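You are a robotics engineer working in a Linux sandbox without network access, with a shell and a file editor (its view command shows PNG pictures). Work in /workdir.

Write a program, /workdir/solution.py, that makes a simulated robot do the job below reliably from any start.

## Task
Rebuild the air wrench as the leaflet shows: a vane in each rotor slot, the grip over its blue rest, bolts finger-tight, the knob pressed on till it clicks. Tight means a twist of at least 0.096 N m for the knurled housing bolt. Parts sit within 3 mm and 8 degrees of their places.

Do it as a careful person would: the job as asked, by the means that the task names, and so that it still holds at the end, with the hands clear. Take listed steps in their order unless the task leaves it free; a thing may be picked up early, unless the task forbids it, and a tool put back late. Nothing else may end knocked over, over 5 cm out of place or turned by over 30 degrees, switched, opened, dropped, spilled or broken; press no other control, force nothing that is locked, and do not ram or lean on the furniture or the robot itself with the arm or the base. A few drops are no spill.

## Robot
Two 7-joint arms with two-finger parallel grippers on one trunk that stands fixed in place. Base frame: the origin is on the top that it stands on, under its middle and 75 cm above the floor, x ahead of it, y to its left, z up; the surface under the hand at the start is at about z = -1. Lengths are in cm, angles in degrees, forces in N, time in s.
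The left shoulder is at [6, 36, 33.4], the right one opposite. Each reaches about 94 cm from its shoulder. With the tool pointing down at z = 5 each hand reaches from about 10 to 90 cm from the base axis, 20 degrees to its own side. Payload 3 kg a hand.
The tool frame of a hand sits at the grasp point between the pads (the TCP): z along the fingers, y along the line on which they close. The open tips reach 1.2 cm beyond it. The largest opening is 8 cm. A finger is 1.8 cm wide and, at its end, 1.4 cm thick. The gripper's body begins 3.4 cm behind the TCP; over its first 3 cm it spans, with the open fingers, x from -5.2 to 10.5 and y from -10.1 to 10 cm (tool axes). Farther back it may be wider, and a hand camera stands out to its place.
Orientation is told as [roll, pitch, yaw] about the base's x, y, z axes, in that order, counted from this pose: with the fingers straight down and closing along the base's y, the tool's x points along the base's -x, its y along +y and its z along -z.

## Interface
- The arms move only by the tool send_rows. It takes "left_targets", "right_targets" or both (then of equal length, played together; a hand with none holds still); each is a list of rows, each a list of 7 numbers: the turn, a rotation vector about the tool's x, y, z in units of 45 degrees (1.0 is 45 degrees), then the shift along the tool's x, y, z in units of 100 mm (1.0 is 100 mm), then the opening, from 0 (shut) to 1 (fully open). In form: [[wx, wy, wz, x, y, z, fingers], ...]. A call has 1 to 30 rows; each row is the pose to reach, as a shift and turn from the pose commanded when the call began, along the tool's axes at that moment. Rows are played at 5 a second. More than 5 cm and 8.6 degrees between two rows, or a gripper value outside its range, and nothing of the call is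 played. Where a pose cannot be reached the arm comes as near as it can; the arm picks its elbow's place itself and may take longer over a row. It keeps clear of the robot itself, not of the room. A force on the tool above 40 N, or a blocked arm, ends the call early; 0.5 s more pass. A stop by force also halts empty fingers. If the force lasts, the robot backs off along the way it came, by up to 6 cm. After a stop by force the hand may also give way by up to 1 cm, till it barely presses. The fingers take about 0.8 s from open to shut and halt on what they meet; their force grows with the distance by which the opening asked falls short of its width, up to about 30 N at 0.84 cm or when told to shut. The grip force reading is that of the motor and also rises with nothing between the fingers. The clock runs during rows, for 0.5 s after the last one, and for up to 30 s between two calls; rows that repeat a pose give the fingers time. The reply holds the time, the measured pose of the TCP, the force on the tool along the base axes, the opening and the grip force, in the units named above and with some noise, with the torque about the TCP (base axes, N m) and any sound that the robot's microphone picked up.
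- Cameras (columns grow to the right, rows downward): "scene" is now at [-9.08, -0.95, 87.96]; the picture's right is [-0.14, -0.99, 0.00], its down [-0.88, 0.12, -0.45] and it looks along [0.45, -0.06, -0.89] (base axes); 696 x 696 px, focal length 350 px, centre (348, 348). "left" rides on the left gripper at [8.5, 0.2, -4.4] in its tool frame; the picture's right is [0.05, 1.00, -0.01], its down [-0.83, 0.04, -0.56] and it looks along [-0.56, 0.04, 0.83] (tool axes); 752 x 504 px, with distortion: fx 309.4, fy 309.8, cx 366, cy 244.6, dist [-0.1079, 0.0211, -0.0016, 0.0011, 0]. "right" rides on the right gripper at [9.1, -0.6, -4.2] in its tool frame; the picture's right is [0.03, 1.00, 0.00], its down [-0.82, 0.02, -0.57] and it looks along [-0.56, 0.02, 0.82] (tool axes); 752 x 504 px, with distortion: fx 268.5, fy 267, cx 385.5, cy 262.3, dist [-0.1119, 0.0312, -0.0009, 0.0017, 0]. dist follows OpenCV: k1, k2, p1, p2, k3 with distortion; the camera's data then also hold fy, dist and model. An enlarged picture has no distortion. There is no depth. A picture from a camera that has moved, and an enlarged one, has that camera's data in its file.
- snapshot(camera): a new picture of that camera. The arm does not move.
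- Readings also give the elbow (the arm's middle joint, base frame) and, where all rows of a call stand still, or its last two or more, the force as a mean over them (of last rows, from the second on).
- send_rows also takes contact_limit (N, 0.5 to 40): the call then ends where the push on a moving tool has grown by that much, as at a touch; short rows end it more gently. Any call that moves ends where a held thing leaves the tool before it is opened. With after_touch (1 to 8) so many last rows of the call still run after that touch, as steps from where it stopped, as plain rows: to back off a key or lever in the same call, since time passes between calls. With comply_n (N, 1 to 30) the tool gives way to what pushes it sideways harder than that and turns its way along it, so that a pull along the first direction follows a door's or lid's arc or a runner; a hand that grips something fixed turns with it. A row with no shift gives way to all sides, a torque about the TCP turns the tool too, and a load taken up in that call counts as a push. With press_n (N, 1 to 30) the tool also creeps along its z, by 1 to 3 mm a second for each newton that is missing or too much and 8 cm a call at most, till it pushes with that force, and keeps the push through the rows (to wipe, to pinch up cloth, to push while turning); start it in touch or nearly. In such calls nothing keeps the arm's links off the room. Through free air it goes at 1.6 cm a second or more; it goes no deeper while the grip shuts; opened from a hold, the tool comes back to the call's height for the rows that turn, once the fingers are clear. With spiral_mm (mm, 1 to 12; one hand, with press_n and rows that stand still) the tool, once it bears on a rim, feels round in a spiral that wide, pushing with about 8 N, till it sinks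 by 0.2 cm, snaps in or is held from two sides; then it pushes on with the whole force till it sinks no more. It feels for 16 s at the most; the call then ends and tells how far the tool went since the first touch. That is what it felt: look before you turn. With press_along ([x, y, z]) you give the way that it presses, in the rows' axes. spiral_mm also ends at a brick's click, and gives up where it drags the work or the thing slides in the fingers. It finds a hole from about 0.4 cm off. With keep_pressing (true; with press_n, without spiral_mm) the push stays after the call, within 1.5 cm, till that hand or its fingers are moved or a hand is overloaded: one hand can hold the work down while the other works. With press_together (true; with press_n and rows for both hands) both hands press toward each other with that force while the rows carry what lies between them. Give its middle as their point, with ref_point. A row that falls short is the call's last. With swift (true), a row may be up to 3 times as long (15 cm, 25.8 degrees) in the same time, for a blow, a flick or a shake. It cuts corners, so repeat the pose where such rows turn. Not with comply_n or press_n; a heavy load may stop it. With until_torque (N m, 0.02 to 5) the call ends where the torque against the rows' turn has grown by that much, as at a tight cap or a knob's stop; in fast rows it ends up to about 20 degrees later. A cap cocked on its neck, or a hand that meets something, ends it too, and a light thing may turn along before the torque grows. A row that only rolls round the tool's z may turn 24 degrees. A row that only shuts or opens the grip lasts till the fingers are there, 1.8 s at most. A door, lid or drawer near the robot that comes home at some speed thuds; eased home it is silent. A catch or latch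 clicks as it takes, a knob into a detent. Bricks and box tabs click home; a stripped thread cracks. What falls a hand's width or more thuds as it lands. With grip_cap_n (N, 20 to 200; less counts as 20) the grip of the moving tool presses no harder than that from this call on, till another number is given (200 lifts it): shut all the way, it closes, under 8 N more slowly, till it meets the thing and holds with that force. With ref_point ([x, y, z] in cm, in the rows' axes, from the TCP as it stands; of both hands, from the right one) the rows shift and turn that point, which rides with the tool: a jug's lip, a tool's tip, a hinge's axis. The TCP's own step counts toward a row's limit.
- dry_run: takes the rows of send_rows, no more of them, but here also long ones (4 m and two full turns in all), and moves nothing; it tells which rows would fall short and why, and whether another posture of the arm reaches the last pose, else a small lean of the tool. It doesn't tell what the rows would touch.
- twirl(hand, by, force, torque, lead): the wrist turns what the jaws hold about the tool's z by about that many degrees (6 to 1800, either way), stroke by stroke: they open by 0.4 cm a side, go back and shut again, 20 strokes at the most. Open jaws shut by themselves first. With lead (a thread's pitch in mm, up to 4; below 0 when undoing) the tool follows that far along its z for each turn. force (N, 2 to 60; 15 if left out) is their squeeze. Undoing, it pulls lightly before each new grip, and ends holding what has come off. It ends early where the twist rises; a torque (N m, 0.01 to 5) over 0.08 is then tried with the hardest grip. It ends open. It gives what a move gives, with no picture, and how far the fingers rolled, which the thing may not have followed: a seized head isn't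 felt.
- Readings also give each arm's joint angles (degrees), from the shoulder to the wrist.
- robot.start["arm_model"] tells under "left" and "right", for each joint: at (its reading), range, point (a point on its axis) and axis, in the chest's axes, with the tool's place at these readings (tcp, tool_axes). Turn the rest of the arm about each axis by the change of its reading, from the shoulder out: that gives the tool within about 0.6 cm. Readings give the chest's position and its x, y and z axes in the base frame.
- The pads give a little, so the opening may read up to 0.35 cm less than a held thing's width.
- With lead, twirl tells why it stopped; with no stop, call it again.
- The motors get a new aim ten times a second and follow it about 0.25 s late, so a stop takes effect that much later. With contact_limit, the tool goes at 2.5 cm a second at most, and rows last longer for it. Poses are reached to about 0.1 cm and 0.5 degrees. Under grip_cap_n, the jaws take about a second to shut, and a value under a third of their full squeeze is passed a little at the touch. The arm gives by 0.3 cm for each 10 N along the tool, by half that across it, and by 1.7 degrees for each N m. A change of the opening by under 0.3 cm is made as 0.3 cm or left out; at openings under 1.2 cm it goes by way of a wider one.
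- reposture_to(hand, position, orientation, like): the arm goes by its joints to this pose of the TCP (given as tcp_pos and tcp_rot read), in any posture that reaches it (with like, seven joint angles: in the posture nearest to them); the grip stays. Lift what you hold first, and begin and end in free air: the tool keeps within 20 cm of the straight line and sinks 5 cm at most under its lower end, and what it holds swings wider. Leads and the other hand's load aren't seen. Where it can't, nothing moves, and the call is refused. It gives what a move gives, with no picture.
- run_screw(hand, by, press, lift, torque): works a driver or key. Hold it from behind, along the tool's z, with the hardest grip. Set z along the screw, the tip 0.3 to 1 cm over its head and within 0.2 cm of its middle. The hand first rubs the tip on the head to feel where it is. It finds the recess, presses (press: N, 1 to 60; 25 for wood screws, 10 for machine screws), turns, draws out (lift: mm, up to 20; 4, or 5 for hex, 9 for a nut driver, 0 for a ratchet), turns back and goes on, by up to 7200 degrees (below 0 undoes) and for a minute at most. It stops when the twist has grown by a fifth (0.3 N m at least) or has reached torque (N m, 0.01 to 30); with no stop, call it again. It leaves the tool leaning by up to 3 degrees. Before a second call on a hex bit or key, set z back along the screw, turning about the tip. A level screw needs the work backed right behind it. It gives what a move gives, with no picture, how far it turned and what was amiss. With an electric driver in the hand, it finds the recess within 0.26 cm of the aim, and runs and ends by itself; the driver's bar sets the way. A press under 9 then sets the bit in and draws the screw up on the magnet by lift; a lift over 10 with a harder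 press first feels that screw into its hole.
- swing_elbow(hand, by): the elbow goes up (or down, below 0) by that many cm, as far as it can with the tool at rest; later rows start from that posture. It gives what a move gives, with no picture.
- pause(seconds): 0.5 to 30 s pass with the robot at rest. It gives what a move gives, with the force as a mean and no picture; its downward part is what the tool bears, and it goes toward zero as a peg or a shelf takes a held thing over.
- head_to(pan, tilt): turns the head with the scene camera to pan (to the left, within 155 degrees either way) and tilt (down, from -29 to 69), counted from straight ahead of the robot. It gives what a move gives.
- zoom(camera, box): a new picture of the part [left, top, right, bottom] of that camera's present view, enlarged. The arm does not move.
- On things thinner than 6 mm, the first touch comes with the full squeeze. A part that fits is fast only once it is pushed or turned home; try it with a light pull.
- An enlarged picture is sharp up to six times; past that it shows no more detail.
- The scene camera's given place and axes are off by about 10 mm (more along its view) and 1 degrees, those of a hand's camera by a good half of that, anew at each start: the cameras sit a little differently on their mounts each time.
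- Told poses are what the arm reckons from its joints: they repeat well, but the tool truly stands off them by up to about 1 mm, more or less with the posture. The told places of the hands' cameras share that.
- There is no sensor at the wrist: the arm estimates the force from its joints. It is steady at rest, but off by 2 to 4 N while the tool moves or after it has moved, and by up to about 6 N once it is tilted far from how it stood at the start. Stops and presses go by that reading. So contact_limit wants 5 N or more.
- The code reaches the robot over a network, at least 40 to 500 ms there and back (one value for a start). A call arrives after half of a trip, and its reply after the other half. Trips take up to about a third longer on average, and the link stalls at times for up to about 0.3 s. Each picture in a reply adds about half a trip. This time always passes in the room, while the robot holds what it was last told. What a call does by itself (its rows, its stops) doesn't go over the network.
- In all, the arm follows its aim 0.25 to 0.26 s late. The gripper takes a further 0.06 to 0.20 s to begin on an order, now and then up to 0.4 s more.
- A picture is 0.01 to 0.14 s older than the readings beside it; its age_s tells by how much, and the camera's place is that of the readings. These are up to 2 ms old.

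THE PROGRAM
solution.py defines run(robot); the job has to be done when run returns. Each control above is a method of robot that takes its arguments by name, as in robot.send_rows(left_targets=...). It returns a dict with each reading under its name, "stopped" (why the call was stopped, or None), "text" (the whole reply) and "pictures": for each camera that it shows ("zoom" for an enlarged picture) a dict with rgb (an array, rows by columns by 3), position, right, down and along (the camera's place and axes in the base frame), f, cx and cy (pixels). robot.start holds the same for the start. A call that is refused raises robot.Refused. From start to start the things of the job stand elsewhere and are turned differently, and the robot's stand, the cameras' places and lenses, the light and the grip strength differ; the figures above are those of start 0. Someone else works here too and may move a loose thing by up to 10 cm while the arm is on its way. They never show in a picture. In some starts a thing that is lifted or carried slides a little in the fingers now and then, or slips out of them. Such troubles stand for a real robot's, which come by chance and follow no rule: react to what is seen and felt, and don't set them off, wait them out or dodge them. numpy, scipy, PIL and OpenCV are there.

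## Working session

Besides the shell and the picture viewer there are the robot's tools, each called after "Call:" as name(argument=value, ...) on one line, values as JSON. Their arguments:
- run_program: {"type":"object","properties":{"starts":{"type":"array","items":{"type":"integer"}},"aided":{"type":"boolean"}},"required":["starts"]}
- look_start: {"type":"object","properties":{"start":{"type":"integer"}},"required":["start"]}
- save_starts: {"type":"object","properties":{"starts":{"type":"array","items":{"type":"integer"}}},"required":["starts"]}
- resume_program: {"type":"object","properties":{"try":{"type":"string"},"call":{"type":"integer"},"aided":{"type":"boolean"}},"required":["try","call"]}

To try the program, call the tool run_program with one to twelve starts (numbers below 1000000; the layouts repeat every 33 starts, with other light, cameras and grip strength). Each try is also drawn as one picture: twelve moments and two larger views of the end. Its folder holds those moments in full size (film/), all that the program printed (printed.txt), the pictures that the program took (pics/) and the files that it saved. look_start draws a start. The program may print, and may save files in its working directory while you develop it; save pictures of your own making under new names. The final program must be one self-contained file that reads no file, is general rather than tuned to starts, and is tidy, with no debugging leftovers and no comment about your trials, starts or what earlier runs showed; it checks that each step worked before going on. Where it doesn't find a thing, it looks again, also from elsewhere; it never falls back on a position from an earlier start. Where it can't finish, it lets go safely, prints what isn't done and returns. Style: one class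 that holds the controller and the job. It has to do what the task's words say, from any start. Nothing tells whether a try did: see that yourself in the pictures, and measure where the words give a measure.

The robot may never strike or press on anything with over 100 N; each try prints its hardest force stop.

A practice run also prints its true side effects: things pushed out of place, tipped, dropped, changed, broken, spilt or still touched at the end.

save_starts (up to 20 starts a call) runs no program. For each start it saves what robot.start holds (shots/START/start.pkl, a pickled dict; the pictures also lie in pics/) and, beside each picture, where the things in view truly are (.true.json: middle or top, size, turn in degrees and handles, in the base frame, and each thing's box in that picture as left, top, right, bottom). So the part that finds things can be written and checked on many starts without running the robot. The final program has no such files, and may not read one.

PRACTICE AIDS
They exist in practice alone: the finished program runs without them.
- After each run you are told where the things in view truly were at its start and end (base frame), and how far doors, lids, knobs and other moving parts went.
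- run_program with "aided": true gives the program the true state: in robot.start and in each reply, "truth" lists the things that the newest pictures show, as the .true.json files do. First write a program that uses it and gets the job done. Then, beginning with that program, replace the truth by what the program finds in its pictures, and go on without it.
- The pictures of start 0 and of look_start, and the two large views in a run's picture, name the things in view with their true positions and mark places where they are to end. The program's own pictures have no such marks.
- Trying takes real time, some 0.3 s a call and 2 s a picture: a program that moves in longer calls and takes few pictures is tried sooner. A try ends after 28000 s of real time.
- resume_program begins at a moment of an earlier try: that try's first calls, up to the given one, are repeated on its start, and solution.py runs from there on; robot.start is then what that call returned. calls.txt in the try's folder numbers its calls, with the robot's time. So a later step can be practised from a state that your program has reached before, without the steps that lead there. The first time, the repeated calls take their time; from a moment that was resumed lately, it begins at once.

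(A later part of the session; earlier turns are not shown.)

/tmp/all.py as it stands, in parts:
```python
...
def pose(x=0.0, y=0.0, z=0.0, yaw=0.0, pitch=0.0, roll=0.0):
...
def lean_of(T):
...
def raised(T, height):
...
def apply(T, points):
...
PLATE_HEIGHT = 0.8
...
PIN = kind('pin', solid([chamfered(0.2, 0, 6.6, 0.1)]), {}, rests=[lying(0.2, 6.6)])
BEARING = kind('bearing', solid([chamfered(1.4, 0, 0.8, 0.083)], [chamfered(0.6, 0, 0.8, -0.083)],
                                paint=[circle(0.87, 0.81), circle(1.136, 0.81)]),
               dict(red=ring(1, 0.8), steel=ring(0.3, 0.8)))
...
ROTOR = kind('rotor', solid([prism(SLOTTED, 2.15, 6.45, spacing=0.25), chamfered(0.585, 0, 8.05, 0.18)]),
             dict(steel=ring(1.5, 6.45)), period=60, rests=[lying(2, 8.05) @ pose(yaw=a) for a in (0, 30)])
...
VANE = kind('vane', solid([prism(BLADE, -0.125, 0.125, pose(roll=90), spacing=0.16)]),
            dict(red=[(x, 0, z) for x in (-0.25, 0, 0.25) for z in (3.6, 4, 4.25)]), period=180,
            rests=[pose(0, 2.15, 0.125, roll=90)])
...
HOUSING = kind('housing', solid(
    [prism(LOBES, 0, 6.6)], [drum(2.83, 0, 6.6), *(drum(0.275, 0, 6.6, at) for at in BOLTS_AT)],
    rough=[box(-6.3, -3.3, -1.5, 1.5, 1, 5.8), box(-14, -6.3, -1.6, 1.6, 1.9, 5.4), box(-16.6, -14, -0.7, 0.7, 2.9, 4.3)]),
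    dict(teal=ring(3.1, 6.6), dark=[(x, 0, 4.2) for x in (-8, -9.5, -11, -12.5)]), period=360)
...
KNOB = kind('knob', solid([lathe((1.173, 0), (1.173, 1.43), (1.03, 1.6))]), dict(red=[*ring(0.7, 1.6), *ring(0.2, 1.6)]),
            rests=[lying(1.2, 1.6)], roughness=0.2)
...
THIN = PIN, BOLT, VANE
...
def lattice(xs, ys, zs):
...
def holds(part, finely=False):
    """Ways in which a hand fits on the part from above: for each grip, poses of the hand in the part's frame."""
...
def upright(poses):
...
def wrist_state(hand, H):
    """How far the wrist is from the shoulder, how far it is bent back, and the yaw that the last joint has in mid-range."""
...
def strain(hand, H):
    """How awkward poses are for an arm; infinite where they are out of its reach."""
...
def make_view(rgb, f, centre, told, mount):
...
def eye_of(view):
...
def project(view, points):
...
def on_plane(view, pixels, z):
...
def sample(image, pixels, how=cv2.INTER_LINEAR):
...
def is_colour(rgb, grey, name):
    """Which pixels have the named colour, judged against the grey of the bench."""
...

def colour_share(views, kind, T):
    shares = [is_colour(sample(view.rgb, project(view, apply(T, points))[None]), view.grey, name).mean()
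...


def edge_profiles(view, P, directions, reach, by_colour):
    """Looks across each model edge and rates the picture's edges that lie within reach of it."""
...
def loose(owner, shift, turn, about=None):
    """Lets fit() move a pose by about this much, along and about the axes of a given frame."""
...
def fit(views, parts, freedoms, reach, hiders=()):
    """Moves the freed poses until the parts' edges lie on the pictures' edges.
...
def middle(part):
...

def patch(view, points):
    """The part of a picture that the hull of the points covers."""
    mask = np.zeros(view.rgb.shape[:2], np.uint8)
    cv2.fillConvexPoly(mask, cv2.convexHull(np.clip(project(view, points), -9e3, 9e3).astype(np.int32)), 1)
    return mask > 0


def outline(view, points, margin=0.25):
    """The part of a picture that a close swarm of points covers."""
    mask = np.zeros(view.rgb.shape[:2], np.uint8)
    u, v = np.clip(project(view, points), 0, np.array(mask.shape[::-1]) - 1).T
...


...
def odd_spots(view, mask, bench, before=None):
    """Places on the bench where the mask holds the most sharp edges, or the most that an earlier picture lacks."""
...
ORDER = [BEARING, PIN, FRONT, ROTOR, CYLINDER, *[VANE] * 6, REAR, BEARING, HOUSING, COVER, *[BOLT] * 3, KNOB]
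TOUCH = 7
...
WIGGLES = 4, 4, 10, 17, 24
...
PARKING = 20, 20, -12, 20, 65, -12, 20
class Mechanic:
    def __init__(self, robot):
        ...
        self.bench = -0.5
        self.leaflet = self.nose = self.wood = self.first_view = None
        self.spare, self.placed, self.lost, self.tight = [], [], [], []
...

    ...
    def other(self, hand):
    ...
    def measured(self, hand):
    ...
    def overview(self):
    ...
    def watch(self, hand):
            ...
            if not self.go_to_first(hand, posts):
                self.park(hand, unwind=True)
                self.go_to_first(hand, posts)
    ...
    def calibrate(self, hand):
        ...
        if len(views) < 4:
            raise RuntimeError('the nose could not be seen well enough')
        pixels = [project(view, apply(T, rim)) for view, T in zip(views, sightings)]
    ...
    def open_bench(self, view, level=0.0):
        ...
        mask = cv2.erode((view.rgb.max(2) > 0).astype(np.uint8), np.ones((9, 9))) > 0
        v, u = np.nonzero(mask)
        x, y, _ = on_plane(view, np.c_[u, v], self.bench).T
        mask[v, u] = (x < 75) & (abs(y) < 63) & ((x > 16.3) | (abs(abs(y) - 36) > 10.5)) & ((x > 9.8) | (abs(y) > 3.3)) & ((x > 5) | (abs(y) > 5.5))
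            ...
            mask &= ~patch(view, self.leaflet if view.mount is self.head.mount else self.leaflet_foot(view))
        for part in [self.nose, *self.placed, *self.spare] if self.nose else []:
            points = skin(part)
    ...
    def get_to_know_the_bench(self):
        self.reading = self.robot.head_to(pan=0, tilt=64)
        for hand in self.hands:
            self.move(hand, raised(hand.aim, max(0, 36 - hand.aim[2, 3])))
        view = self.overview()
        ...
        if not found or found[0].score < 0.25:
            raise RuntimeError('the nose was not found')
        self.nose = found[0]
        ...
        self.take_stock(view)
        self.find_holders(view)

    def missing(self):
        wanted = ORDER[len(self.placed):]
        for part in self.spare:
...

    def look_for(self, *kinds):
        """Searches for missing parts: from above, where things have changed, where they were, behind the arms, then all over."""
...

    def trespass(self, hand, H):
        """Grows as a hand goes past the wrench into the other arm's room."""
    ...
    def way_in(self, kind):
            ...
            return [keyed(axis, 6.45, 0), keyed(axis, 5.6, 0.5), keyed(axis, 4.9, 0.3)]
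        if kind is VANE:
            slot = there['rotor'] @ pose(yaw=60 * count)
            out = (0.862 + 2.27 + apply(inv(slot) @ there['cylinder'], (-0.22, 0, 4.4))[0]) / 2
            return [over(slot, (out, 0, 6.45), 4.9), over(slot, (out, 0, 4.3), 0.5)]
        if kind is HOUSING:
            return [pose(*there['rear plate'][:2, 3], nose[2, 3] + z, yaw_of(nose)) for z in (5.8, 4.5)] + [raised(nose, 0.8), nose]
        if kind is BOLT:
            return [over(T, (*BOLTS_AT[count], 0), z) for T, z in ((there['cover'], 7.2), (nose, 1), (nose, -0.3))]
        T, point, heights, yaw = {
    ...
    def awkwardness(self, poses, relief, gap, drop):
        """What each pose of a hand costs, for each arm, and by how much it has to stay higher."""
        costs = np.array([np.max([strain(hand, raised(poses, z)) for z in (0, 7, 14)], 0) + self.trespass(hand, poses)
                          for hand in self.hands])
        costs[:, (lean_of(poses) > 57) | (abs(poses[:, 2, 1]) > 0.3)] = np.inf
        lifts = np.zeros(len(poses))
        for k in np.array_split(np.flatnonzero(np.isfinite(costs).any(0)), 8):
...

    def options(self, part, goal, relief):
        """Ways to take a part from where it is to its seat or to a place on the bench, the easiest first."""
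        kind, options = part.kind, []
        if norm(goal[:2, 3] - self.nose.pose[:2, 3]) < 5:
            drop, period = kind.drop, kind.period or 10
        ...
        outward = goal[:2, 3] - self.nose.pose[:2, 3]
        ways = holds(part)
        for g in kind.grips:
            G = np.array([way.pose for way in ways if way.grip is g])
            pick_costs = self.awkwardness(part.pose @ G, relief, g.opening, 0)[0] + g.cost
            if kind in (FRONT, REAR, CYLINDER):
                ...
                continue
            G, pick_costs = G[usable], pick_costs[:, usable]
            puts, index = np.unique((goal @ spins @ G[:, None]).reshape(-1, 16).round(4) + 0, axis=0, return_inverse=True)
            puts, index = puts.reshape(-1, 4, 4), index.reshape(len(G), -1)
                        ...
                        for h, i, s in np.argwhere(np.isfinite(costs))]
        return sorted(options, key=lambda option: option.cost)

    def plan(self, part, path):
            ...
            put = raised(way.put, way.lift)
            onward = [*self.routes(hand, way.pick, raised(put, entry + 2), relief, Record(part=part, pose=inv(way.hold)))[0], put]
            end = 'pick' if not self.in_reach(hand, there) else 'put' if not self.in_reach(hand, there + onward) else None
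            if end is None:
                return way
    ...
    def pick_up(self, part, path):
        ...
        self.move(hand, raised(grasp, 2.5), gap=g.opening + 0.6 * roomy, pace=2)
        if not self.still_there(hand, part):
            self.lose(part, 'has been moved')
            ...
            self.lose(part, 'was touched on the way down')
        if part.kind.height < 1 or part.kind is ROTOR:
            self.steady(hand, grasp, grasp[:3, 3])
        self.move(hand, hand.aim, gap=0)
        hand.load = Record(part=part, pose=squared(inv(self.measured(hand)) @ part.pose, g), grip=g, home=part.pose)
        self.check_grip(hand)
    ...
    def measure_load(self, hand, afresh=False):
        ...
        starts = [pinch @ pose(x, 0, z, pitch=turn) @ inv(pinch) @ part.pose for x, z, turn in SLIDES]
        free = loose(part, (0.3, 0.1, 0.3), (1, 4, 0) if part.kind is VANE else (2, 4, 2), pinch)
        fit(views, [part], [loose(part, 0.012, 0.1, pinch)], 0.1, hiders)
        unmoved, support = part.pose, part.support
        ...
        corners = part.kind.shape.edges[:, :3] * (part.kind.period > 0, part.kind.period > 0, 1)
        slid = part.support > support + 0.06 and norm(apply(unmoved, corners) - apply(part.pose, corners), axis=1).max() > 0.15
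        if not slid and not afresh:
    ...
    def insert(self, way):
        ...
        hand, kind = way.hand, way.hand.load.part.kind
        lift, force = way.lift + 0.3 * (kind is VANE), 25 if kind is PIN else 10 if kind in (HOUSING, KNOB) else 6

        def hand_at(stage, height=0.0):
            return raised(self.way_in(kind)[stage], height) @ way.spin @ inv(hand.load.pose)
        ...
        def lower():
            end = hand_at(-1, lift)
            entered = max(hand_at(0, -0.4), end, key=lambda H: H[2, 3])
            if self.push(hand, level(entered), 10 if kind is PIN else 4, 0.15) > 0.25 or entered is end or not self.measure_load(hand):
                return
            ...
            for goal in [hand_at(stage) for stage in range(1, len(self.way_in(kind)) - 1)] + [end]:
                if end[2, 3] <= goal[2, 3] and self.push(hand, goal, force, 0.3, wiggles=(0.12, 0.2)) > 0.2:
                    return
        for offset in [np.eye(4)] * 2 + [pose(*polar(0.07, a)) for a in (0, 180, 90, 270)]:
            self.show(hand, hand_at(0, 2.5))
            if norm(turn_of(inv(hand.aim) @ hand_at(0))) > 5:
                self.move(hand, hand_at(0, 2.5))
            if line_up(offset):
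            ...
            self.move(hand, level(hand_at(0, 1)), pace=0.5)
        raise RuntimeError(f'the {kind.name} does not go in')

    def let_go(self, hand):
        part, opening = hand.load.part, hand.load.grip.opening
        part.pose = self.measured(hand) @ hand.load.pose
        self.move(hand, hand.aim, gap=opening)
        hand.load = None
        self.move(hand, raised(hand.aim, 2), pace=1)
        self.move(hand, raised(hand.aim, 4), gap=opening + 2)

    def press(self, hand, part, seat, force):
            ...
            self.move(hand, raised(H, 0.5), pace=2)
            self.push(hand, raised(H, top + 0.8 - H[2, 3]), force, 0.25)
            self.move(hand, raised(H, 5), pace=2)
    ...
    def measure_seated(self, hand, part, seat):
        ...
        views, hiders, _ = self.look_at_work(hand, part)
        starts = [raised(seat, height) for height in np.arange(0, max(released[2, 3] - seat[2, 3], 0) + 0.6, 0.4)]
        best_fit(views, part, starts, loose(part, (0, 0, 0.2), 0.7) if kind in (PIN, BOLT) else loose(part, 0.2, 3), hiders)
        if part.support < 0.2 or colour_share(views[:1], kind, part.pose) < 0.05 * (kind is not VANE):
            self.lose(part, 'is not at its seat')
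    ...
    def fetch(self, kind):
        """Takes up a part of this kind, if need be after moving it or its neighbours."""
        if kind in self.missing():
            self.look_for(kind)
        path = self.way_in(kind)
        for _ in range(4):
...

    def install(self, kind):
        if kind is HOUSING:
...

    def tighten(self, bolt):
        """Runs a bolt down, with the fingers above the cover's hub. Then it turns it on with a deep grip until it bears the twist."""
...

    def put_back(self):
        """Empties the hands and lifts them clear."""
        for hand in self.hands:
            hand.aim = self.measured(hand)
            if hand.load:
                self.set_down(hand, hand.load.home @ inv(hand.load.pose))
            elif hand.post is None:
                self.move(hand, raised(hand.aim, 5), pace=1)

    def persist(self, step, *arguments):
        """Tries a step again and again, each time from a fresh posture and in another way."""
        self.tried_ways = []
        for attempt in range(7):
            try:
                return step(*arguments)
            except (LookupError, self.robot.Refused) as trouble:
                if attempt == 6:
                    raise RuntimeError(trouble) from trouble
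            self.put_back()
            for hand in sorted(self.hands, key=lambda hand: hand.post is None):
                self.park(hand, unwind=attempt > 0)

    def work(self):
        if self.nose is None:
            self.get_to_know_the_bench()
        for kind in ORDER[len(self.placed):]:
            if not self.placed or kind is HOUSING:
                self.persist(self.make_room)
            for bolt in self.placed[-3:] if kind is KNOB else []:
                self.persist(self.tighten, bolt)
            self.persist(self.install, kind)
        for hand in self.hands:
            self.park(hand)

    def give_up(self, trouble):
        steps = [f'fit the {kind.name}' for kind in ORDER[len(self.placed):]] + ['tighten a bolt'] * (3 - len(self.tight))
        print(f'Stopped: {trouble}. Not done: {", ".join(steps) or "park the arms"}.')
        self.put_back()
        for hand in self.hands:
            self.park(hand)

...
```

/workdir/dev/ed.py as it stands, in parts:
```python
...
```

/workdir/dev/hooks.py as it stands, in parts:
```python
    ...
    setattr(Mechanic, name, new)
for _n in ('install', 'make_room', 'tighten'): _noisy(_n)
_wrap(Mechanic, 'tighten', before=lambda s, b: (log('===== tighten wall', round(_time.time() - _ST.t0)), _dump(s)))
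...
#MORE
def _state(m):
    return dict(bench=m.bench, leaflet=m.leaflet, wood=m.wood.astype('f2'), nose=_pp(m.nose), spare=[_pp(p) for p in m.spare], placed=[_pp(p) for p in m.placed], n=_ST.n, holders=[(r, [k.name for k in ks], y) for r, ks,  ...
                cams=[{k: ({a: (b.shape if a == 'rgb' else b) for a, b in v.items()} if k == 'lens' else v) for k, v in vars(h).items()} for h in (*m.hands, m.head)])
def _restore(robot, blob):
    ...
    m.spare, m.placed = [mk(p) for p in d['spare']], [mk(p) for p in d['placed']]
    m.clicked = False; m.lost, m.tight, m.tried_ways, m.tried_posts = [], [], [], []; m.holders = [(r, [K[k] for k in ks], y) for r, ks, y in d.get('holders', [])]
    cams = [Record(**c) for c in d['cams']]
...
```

```bash
cd /workdir/dev; cat > e1.py <<'E'
from ed import sub
sub('c',
('def colour_share(','def edge_profiles'),
'''def coloured(view, points, name):
    return is_colour(sample(view.rgb, project(view, points)[None]), view.grey, name).mean()


def colour_share(views, kind, T):
    return float(np.mean([coloured(view, apply(T, points), name) for view in views for name, points in kind.colours.items()] or 1))


''',
('def patch(','def outline'),
'''def patch(view, points):
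    """The part of a picture that the hull of the points covers."""
    mask = np.zeros(view.rgb.shape[:2], np.uint8)
    ahead = points[apply(inv(eye_of(view)), points)[:, 2] > 3]
    if len(ahead):
        cv2.fillConvexPoly(mask, cv2.convexHull(np.clip(project(view, ahead), -3e4, 3e4).astype(np.int32)), 1)
    return mask > 0


''')
sub('d',
('        v, u = np.nonzero(mask)\n        x, y, _ = on_plane','        for part in [self.nose, *self.placed, *self.spare] if'),
'''        if view.mount is self.head.mount:
            v, u = np.nonzero(mask)
            x, y, _ = on_plane(view, np.c_[u, v], self.bench).T
            robot = ((x < 16.3) & (abs(abs(y) - 36) < 10.5)) | ((x < 9.8) & (abs(y) < 3.3)) | ((x < 5) & (abs(y) < 5.5))
            mask[v, u] = (x < 75) & (abs(y) < 63) & ~robot
        if self.leaflet is not None:
            mask &= ~patch(view, np.linspace(self.leaflet[:, None], self.leaflet, 20).reshape(-1, 3))
''',
'''        self.reading = self.robot.head_to(pan=0, tilt=64)
''','''        self.reading = self.robot.head_to(pan=0, tilt=64)
        self.nose, self.wood, self.spare, self.holders = None, None, [], []
''',
"raise RuntimeError('the nose was not found')","raise LookupError('the nose was not found')",
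"raise RuntimeError('the nose could not","raise LookupError('the nose could not",
'''        self.find_holders(view)

''','''        self.find_holders(view)
        self.look_for(self.missing())

''',
('    def look_for(','    def trespass'),
'''    def look_for(self, kinds, all_over=False):
        """Searches for missing parts: from above, where things have changed, where they were, behind the arms, then all over."""
        def lacking():
            return any(kind in kinds for kind in self.missing())

        if not lacking():
            return
        view = self.overview()
        spots = self.take_stock(view)
        last = [middle(part) for part in self.lost if part.kind in kinds][-1:]
        if last:
            spots += odd_spots(view, self.open_bench(view, PLATE_HEIGHT), self.bench, self.first_view)[:2] + last
        spots += [(x, y * side) for x, y in ((21, 42), (10, 52)) for side in (-1, 1)]
        spots += odd_spots(view, self.open_bench(view) & ~outline(view, self.wood, 1.2), self.bench)
        if all_over:
            spots += sorted(lattice(np.arange(8, 66, 11), np.arange(-55, 56, 11), 0), key=lambda s: norm(s - [*last, (35, 0, 0)][0]))
        room = lattice((-7, 7), (-7, 7), (self.bench, self.bench + 3))
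        for rooms, held, *yaw in self.holders + [([room + (*spot[:2], 0)], kinds) for spot in spots]:
            if any(kind in held and kind in kinds for kind in self.missing()):
                self.scan(rooms, held, *yaw)
        if all_over and lacking():
            raise RuntimeError(f'a {kinds[0].name} cannot be found')

''')
sub('e',
('        costs = np.array([np.max([strain(hand','        lifts = np.zeros'),
'''        costs = np.array([np.maximum(strain(hand, poses), np.minimum(strain(hand, raised(poses, 14)), 12)) + self.trespass(hand, poses)
                          for hand in self.hands])
        costs[:, ~upright(poses)] = np.inf
''',
'''    def options(self, part, goal, relief):''','''    def options(self, part, goal, relief, finely=False):''',
'''        kind, options = part.kind, []
''','''        kind, options, picks = part.kind, [], 0
''',
('        ways = holds(part)\n','            pick_costs = self.awk'),
'''        for g, G in holds(part, finely):
''',
'''            G, pick_costs = G[usable], pick_costs[:, usable]
''','''            G, pick_costs, picks = G[usable], pick_costs[:, usable], picks + usable.sum()
''',
'''        return sorted(options, key=lambda option: option.cost)
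''','''        if picks < 10 and len(options) < 10 * len(spins) and not finely:
            return self.options(part, goal, relief, finely=True)
        return sorted(options, key=lambda option: option.cost)
''',
('            onward = [*self.routes','            if end is None'),
'''            way.onward = [*self.routes(hand, way.pick, raised(put, entry + 2), relief, Record(part=part, pose=inv(way.hold)))[0], put]
            end = 'pick' if not self.in_reach(hand, there) else 'put' if not self.in_reach(hand, there + way.onward) else None
''',
('        if not self.still_there(hand, part):','        if part.kind.height < 1'),
'''        if not self.in_reach(hand, [grasp, *way.onward]):
            raise LookupError(f'the arm cannot carry the {part.kind.name} from this posture')
        if not self.still_there(hand, part):
            self.lose(part, 'has been moved')
        if not self.move(hand, grasp, pace=0.5, contact_limit=TOUCH) and hand.aim[2, 3] > grasp[2, 3] + 0.15:
            raise LookupError(f'the fingers did not get round the {part.kind.name}')
''',
'''grip=g, home=part.pose)''','''grip=g,
                           home=part.pose, taken=self.measured(hand))''',
('        free = loose(part, (0.3, 0.1, 0.3)','        fit(views, [part], [loose(part, 0.012'),
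'''        roll, yaw = ((1, 0) if part.kind is VANE else (2, 2)) if afresh else (0.1, 0.1)
        free = loose(part, (0.3, 0.1 if afresh else 0.01, 0.3), (roll, 4, yaw), pinch)
''',
"support + 0.06 and norm(apply(unmoved, corners) - apply(part.pose, corners), axis=1).max() > 0.15",
"support + 0.12 and norm(apply(unmoved, corners) - apply(part.pose, corners), axis=1).max() > 0.25",
'''        def hand_at(stage, height=0.0):''','''        wiggles = () if kind in (PIN, VANE) else WIGGLES

        def hand_at(stage, height=0.0):''',
'''25 if kind is PIN else 10 if kind in (HOUSING, KNOB) else 6

''','''25 if kind is PIN else 10 if kind in (HOUSING, KNOB) else 6
''',
('            if self.push(hand, level(entered)','            end = hand_at(-1, lift)\n            for goal'),
'''            short = self.push(hand, level(entered), 10 if kind is PIN else 6 if kind is BEARING else 4, 0.15, wiggles * (kind is BEARING))
            if short > 0.25 or entered is end or not self.measure_load(hand):
                return
''',
"force, 0.3, wiggles=(0.12, 0.2))","force, 0.3, wiggles)",
"self.show(hand, hand_at(0, 2.5))","self.show(hand, hand_at(0, 3.2))",
"self.move(hand, hand_at(0, 2.5))","self.move(hand, hand_at(0, 3.2))",
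"raise RuntimeError(f'the {kind.name} does not go in')","raise LookupError(f'the {kind.name} does not go in')",
"self.push(hand, raised(H, top + 0.8 - H[2, 3]), force, 0.25)",
"self.push(hand, raised(H, top + 1.2 - H[2, 3]), force, 0.25, WIGGLES * (part.kind not in (*THIN, KNOB)), beyond=0.4)",
'''        starts = [raised(seat, height) for height in np.arange''','''        if kind is VANE:
            mouth, above = ([coloured(view, apply(seat, lattice(np.arange(-4, 5) / 10, np.arange(-3, 4) / 15, z)), 'red')
                             for view in views] for z in (4.3, 5.1))
            if max(mouth) < 0.2:
                self.lose(part, 'is not in its slot')
            part.pose = released if min(above) > 0.45 else seat
            return part.pose is seat
        starts = [raised(seat, height) for height in np.arange''',
"< 0.05 * (kind is not VANE):","< 0.05:",
'''        if kind in self.missing():
            self.look_for(kind)
''','''        self.look_for([kind], all_over=True)
''',
('    def install(','    def tighten'),
'''    def drive_home(self, hand, part):
        """Presses a part at its seat as far as it needs it. Tells whether it sits."""
        kind = part.kind
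        press_fit = kind in (PIN, KNOB) or not self.placed
        for force in (26, 32, 36) if press_fit else (0, 14, 24, 32):
            if force:
                self.press(hand, part, self.way_in(kind)[-1], force)
            if self.measure_seated(hand, part, self.way_in(kind)[-1]) and (self.clicked or kind is not KNOB):
                self.spare = [p for p in self.spare if p is not part]
                self.placed.append(part)
                return True
        return False

    def second_look(self, part):
        """Looks again, from another side, at a part that was last known at its seat. Tells whether it sits."""
        seat = self.way_in(part.kind)[-1]
        hand = min(self.hands, key=lambda hand: self.trespass(hand, seat @ pose(y=1)) + norm(hand.shoulder - seat[:3, 3]) / 99)
        self.watch(self.other(hand))
        yaws = wrist_state(hand, seat)[2] + self.parking + np.array([0, -40, 40, -80])
        self.go_to_first(hand, [self.viewpoint(hand, apply(seat, (0, 0, part.kind.height)), yaw, 56, 17) for yaw in yaws])
        self.measure_seated(hand, part, seat)
        return lean_of(part.pose) < 12 and self.drive_home(hand, part)

    def install(self, kind):
        part, self.at_seat = self.at_seat, None
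        if part and self.second_look(part):
            return
        if kind is HOUSING:
            self.square_up()
        way = self.fetch(kind)
        hand, part, self.clicked = way.hand, way.hand.load.part, False
        self.insert(way)
        if not self.drive_home(hand, part):
            raise LookupError(f'the {kind.name} does not sit right')
        self.at_seat = None

''',
'''        part.pose = self.measured(hand) @ hand.load.pose
        self.move(hand, hand.aim, gap=opening)
''','''        part.pose = self.measured(hand) @ hand.load.pose
        if norm((middle(part) - self.nose.pose[:3, 3])[:2]) < 4:
            self.at_seat = part
        self.move(hand, hand.aim, gap=opening)
''',
('    def put_back(','    def give_up'),
'''    def put_back(self):
        """Empties the hands and lifts them clear."""
        for hand in self.hands:
            hand.aim = self.measured(hand)
            if hand.load:
                H, taken = hand.load.home @ inv(hand.load.pose), hand.load.taken
                self.set_down(hand, taken if abs(H - taken)[2].max() < 0.2 else H)
            elif hand.post is None:
                self.move(hand, raised(hand.aim, 5), pace=1)

    def start_afresh(self, unwind):
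        self.put_back()
        for hand in sorted(self.hands, key=lambda hand: hand.post is None):
            self.park(hand, unwind)
        if self.holders:
            self.take_stock(self.overview())

    def persist(self, step, *arguments):
        """Tries a step again and again, each time from a fresh posture and in another way."""
        self.tried_ways, troubles = [], []
        for self.parking in PARKING:
            try:
                if troubles:
                    self.start_afresh(unwind=True)
                return step(*arguments)
            except (LookupError, self.robot.Refused) as trouble:
                troubles.append(trouble)
        raise RuntimeError(troubles[-1])

    def work(self):
        if self.nose is None:
            self.persist(self.get_to_know_the_bench)
        for kind in ORDER[len(self.placed):]:
            if not self.placed or kind is HOUSING:
                self.persist(self.make_room)
            for bolt in self.placed[-3:] if kind is KNOB else []:
                self.persist(self.tighten, bolt)
            self.persist(self.install, kind)
        for hand in self.hands:
            self.park(hand)

''',
"    def start_afresh(self, unwind):","    def start_afresh(self):",
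"self.park(hand, unwind)","self.park(hand, unwind=True)",
"self.start_afresh(unwind=True)","self.start_afresh()",
"key=lambda hand: self.trespass(hand, seat @ pose(y=1)) + norm(hand.shoulder - seat[:3, 3]) / 99)","key=lambda hand: norm(hand.shoulder - seat[:3, 3]))")
sub('d',"self.leaflet = self.nose = self.wood = self.first_view = None","self.leaflet = self.nose = self.wood = self.first_view = self.at_seat = None")
sub('h',"m.clicked = False;","m.clicked = False; m.parking = 20; m.at_seat = None; v = d.get('first'); m.first_view = v and make_view(cv2.imdecode(v['png'], 1), v['f'], v['centre'], v['told'], Record(pose=v['mount']));",
"def _state(m):\n    return dict(","def _state(m):\n    if getattr(_ST, 'first', None) is None and m.first_view: _ST.first = dict(_vv(m.first_view), png=cv2.imencode('.jpg', m.first_view.rgb, [cv2.IMWRITE_JPEG_QUALITY, 80])[1])\n    return dict(first=getattr(_ST, 'first', None), ",
"for _n in ('install', 'make_room', 'tighten')","for _n in ('install', 'make_room', 'tighten', 'get_to_know_the_bench', 'start_afresh')",
"#MORE","""_wrap(Mechanic, 'scan', before=lambda s, rooms, kinds, *a: log('scan' if a else 'NOTE scan', np.mean(rooms, (0, 1)).round(), [k.name for k in s.missing() if k in kinds]))
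_wrap(Mechanic, 'second_look', before=lambda s, p: log('NOTE second look'))
#MORE""")
E
python3 e1.py && cat > t10.py <<'E'
from lib import *
m=mech('../runs/031_start2/s03_47*'); p=[p for p in m.spare if p.kind is ROTOR][0]
o=opts(m,p,m.way_in(ROTOR)[-1]); a=mapim(m,p,o[0].pick if o else None)
m=mech('../runs/031_start1/s00*'); p=[p for p in m.spare if p.kind is KNOB][0]
o=opts(m,p,raised(m.nose.pose,9))
for q in m.spare:
    if q.kind is not KNOB: opts(m,q,raised(m.nose.pose,9),1)
cv2.imwrite('../pics/t.png',np.hstack([a,mapim(m,p,o[0].pick if o else None,3.25)]))
E
python3 t10.py
```

```text
rotor 105 options 3.5s
   left cost 7.7 w1.17 pick (19.5,-43.1,7.4|y22.3 l24.3) put (37.3,-14.3,11.9|y-115.5 l25.0) lift 0.00
   left cost 7.7 w1.17 pick (19.5,-43.1,7.4|y22.3 l24.3) put (37.2,-14.3,11.9|y-55.5 l25.0) lift 0.00
   right cost 7.7 w1.17 pick (19.7,-43.1,7.4|y-22.5 l39.6) put (37.3,-14.3,11.9|y79.5 l40.0) lift 0.00
   right cost 7.7 w1.17 pick (19.7,-43.1,7.4|y-22.5 l39.6) put (37.2,-14.3,11.9|y139.5 l40.0) lift 0.00
knob 444 options 2.0s
   right cost 4.0 w2.35 pick (44.7,-6.4,0.8|y5.0 l15.0) put (37.6,-3.9,15.9|y128.1 l15.0) lift 0.00
   right cost 4.0 w2.35 pick (44.7,-6.4,0.8|y5.0 l15.0) put (37.6,-3.8,15.9|y118.1 l15.0) lift 0.00
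   right cost 4.0 w2.35 pick (44.7,-6.4,0.8|y5.0 l15.0) put (37.7,-3.8,15.9|y108.1 l15.0) lift 0.00
   right cost 4.0 w2.35 pick (44.7,-6.4,0.8|y5.0 l15.0) put (38.0,-3.8,15.9|y68.1 l15.0) lift 0.00
housing 11 options 0.1s
   right cost 4.3 w3 pick (35.8,-26.8,4.0|y86.6 l10.6) put (38.4,0.7,19.1|y83.1 l10.0) lift 0.00
cylinder 134 options 0.2s
   left cost 2.4 w5.6 pick (30.4,40.8,3.2|y-2.8 l20.1) put (37.7,-4.3,18.3|y-156.9 l20.0) lift 0.00
front plate 193 options 0.2s
   left cost 0.8 w5.6 pick (41.5,20.3,0.8|y-89.9 l0.2) put (37.8,-4.2,15.9|y3.1 l0.0) lift 0.00
rear plate 312 options 0.3s
   left cost 0.8 w3.7 pick (45.6,26.1,1.4|y-65.9 l0.6) put (37.8,-4.2,16.5|y3.1 l0.0) lift 0.00
bearing 720 options 0.3s
   right cost 1.0 w2.8 pick (14.5,-2.2,0.9|y140.0 l0.1) put (37.8,-4.2,16.0|y93.1 l0.0) lift 0.00
bearing 784 options 0.3s
   right cost 0.9 w2.8 pick (30.3,-10.4,0.9|y70.0 l0.0) put (37.8,-4.2,16.0|y93.1 l0.0) lift 0.00
rotor 840 options 0.7s
   left cost 2.5 w4 pick (7.2,-15.1,5.3|y-111.9 l0.3) put (37.8,-4.2,20.4|y-116.9 l0.0) lift 0.00
vane 72 options 0.1s
   left cost 0.9 w0.25 pick (28.2,15.2,4.4|y-171.6 l11.0) put (37.9,-3.7,18.9|y-96.9 l10.0) lift 0.00
vane 66 options 0.1s
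   right cost 0.1 w0.25 pick (26.1,-4.6,4.4|y173.6 l1.5) put (37.8,-4.6,19.0|y83.1 l0.0) lift 0.00
vane 70 options 0.1s
   left cost 0.1 w0.25 pick (26.5,-1.1,4.4|y173.3 l0.2) put (37.9,-3.8,19.0|y-96.9 l0.0) lift 0.00
vane 76 options 0.1s
   left cost 0.2 w0.25 pick (26.9,2.4,4.5|y172.2 l1.3) put (37.9,-3.8,19.0|y-96.9 l0.0) lift 0.00
vane 68 options 0.1s
   left cost 0.2 w0.25 pick (26.5,5.9,4.4|y-6.9 l0.8) put (37.9,-3.8,19.0|y-96.9 l0.0) lift 0.00
vane 94 options 0.1s
   left cost 0.3 w0.25 pick (27.7,9.3,4.4|y-7.6 l0.6) put (37.8,-4.6,19.0|y-96.9 l0.0) lift 0.00
bolt 8212 options 0.3s
   left cost 2.0 w1.38 pick (24.4,-26.4,8.7|y-139.7 l10.3) put (37.9,-4.2,23.8|y-96.9 l10.0) lift 0.00
bolt 5490 options 0.3s
   left cost 2.4 w1.38 pick (24.0,-30.3,8.7|y-139.8 l20.0) put (37.8,-4.1,23.8|y-86.9 l20.0) lift 0.00
bolt 3857 options 0.3s
   left cost 3.2 w1.38 pick (23.5,-34.3,8.7|y-139.7 l20.4) put (37.8,-4.1,23.8|y-86.9 l20.0) lift 0.00
pin 10421 options 0.7s
   left cost 2.2 w0.4 pick (24.6,-22.2,5.6|y-119.6 l10.0) put (37.8,-4.2,20.7|y-96.9 l10.0) lift 0.00
```

```bash
cd /workdir/dev; cat > e2.py <<'E'
from ed import sub
sub('e',
'''        self.measure_seated(hand, part, seat)
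        return lean_of(part.pose) < 12''','''        self.measure_seated(hand, part, seat)
        if part.kind in self.missing():
            self.spare.append(part)
        return lean_of(part.pose) < 12''')
sub('d',"max(0, 30 - hand.aim[2, 3])","max(0, 36 - hand.aim[2, 3])")
E
python3 e2.py; python3 build.py - ; python3 -m pyflakes ../solution.py 2>&1 | head; nproc; free -g | head -2; df -h /workdir | tail -1; du -sh ../runs
python3 - <<'E'
import ast,builtins,re
s=open('/workdir/solution.py').read(); t=ast.parse(s)
defs={n.name for n in ast.walk(t) if isinstance(n,ast.FunctionDef)}
attrs={n.attr for n in ast.walk(t) if isinstance(n,ast.Attribute) and isinstance(n.value,ast.Name) and n.value.id=='self' and isinstance(n.ctx,ast.Store)}
used={n.attr for n in ast.walk(t) if isinstance(n,ast.Attribute) and isinstance(n.value,ast.Name) and n.value.id=='self'}
print(used-defs-attrs)
st={n.id for n in ast.walk(t) if isinstance(n,ast.Name) and isinstance(n.ctx,ast.Store)}|{n.arg for n in ast.walk(t) if isinstance(n,ast.arg)}|defs|set(dir(builtins))
print({n.id for n in ast.walk(t) if isinstance(n,ast.Name)}-st)
E
```

```text
1859 lines
python3.13: No module named pyflakes
2
               total        used        free      shared  buff/cache   available
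Mem:               3           0           3           0           0           3
/dev/vda        252G  4.6G   77G   6% /
3.1G	../runs
set()
{'_Robot', 'least_squares', 'cv2', 'e', 'Record', 'maximum_filter1d', 'norm', '_time', 'np', '_pk', 'gaussian_filter1d', '_b64', '_tb', 'Rotation', '_zl', 'Mechanic', 'inv'}
```

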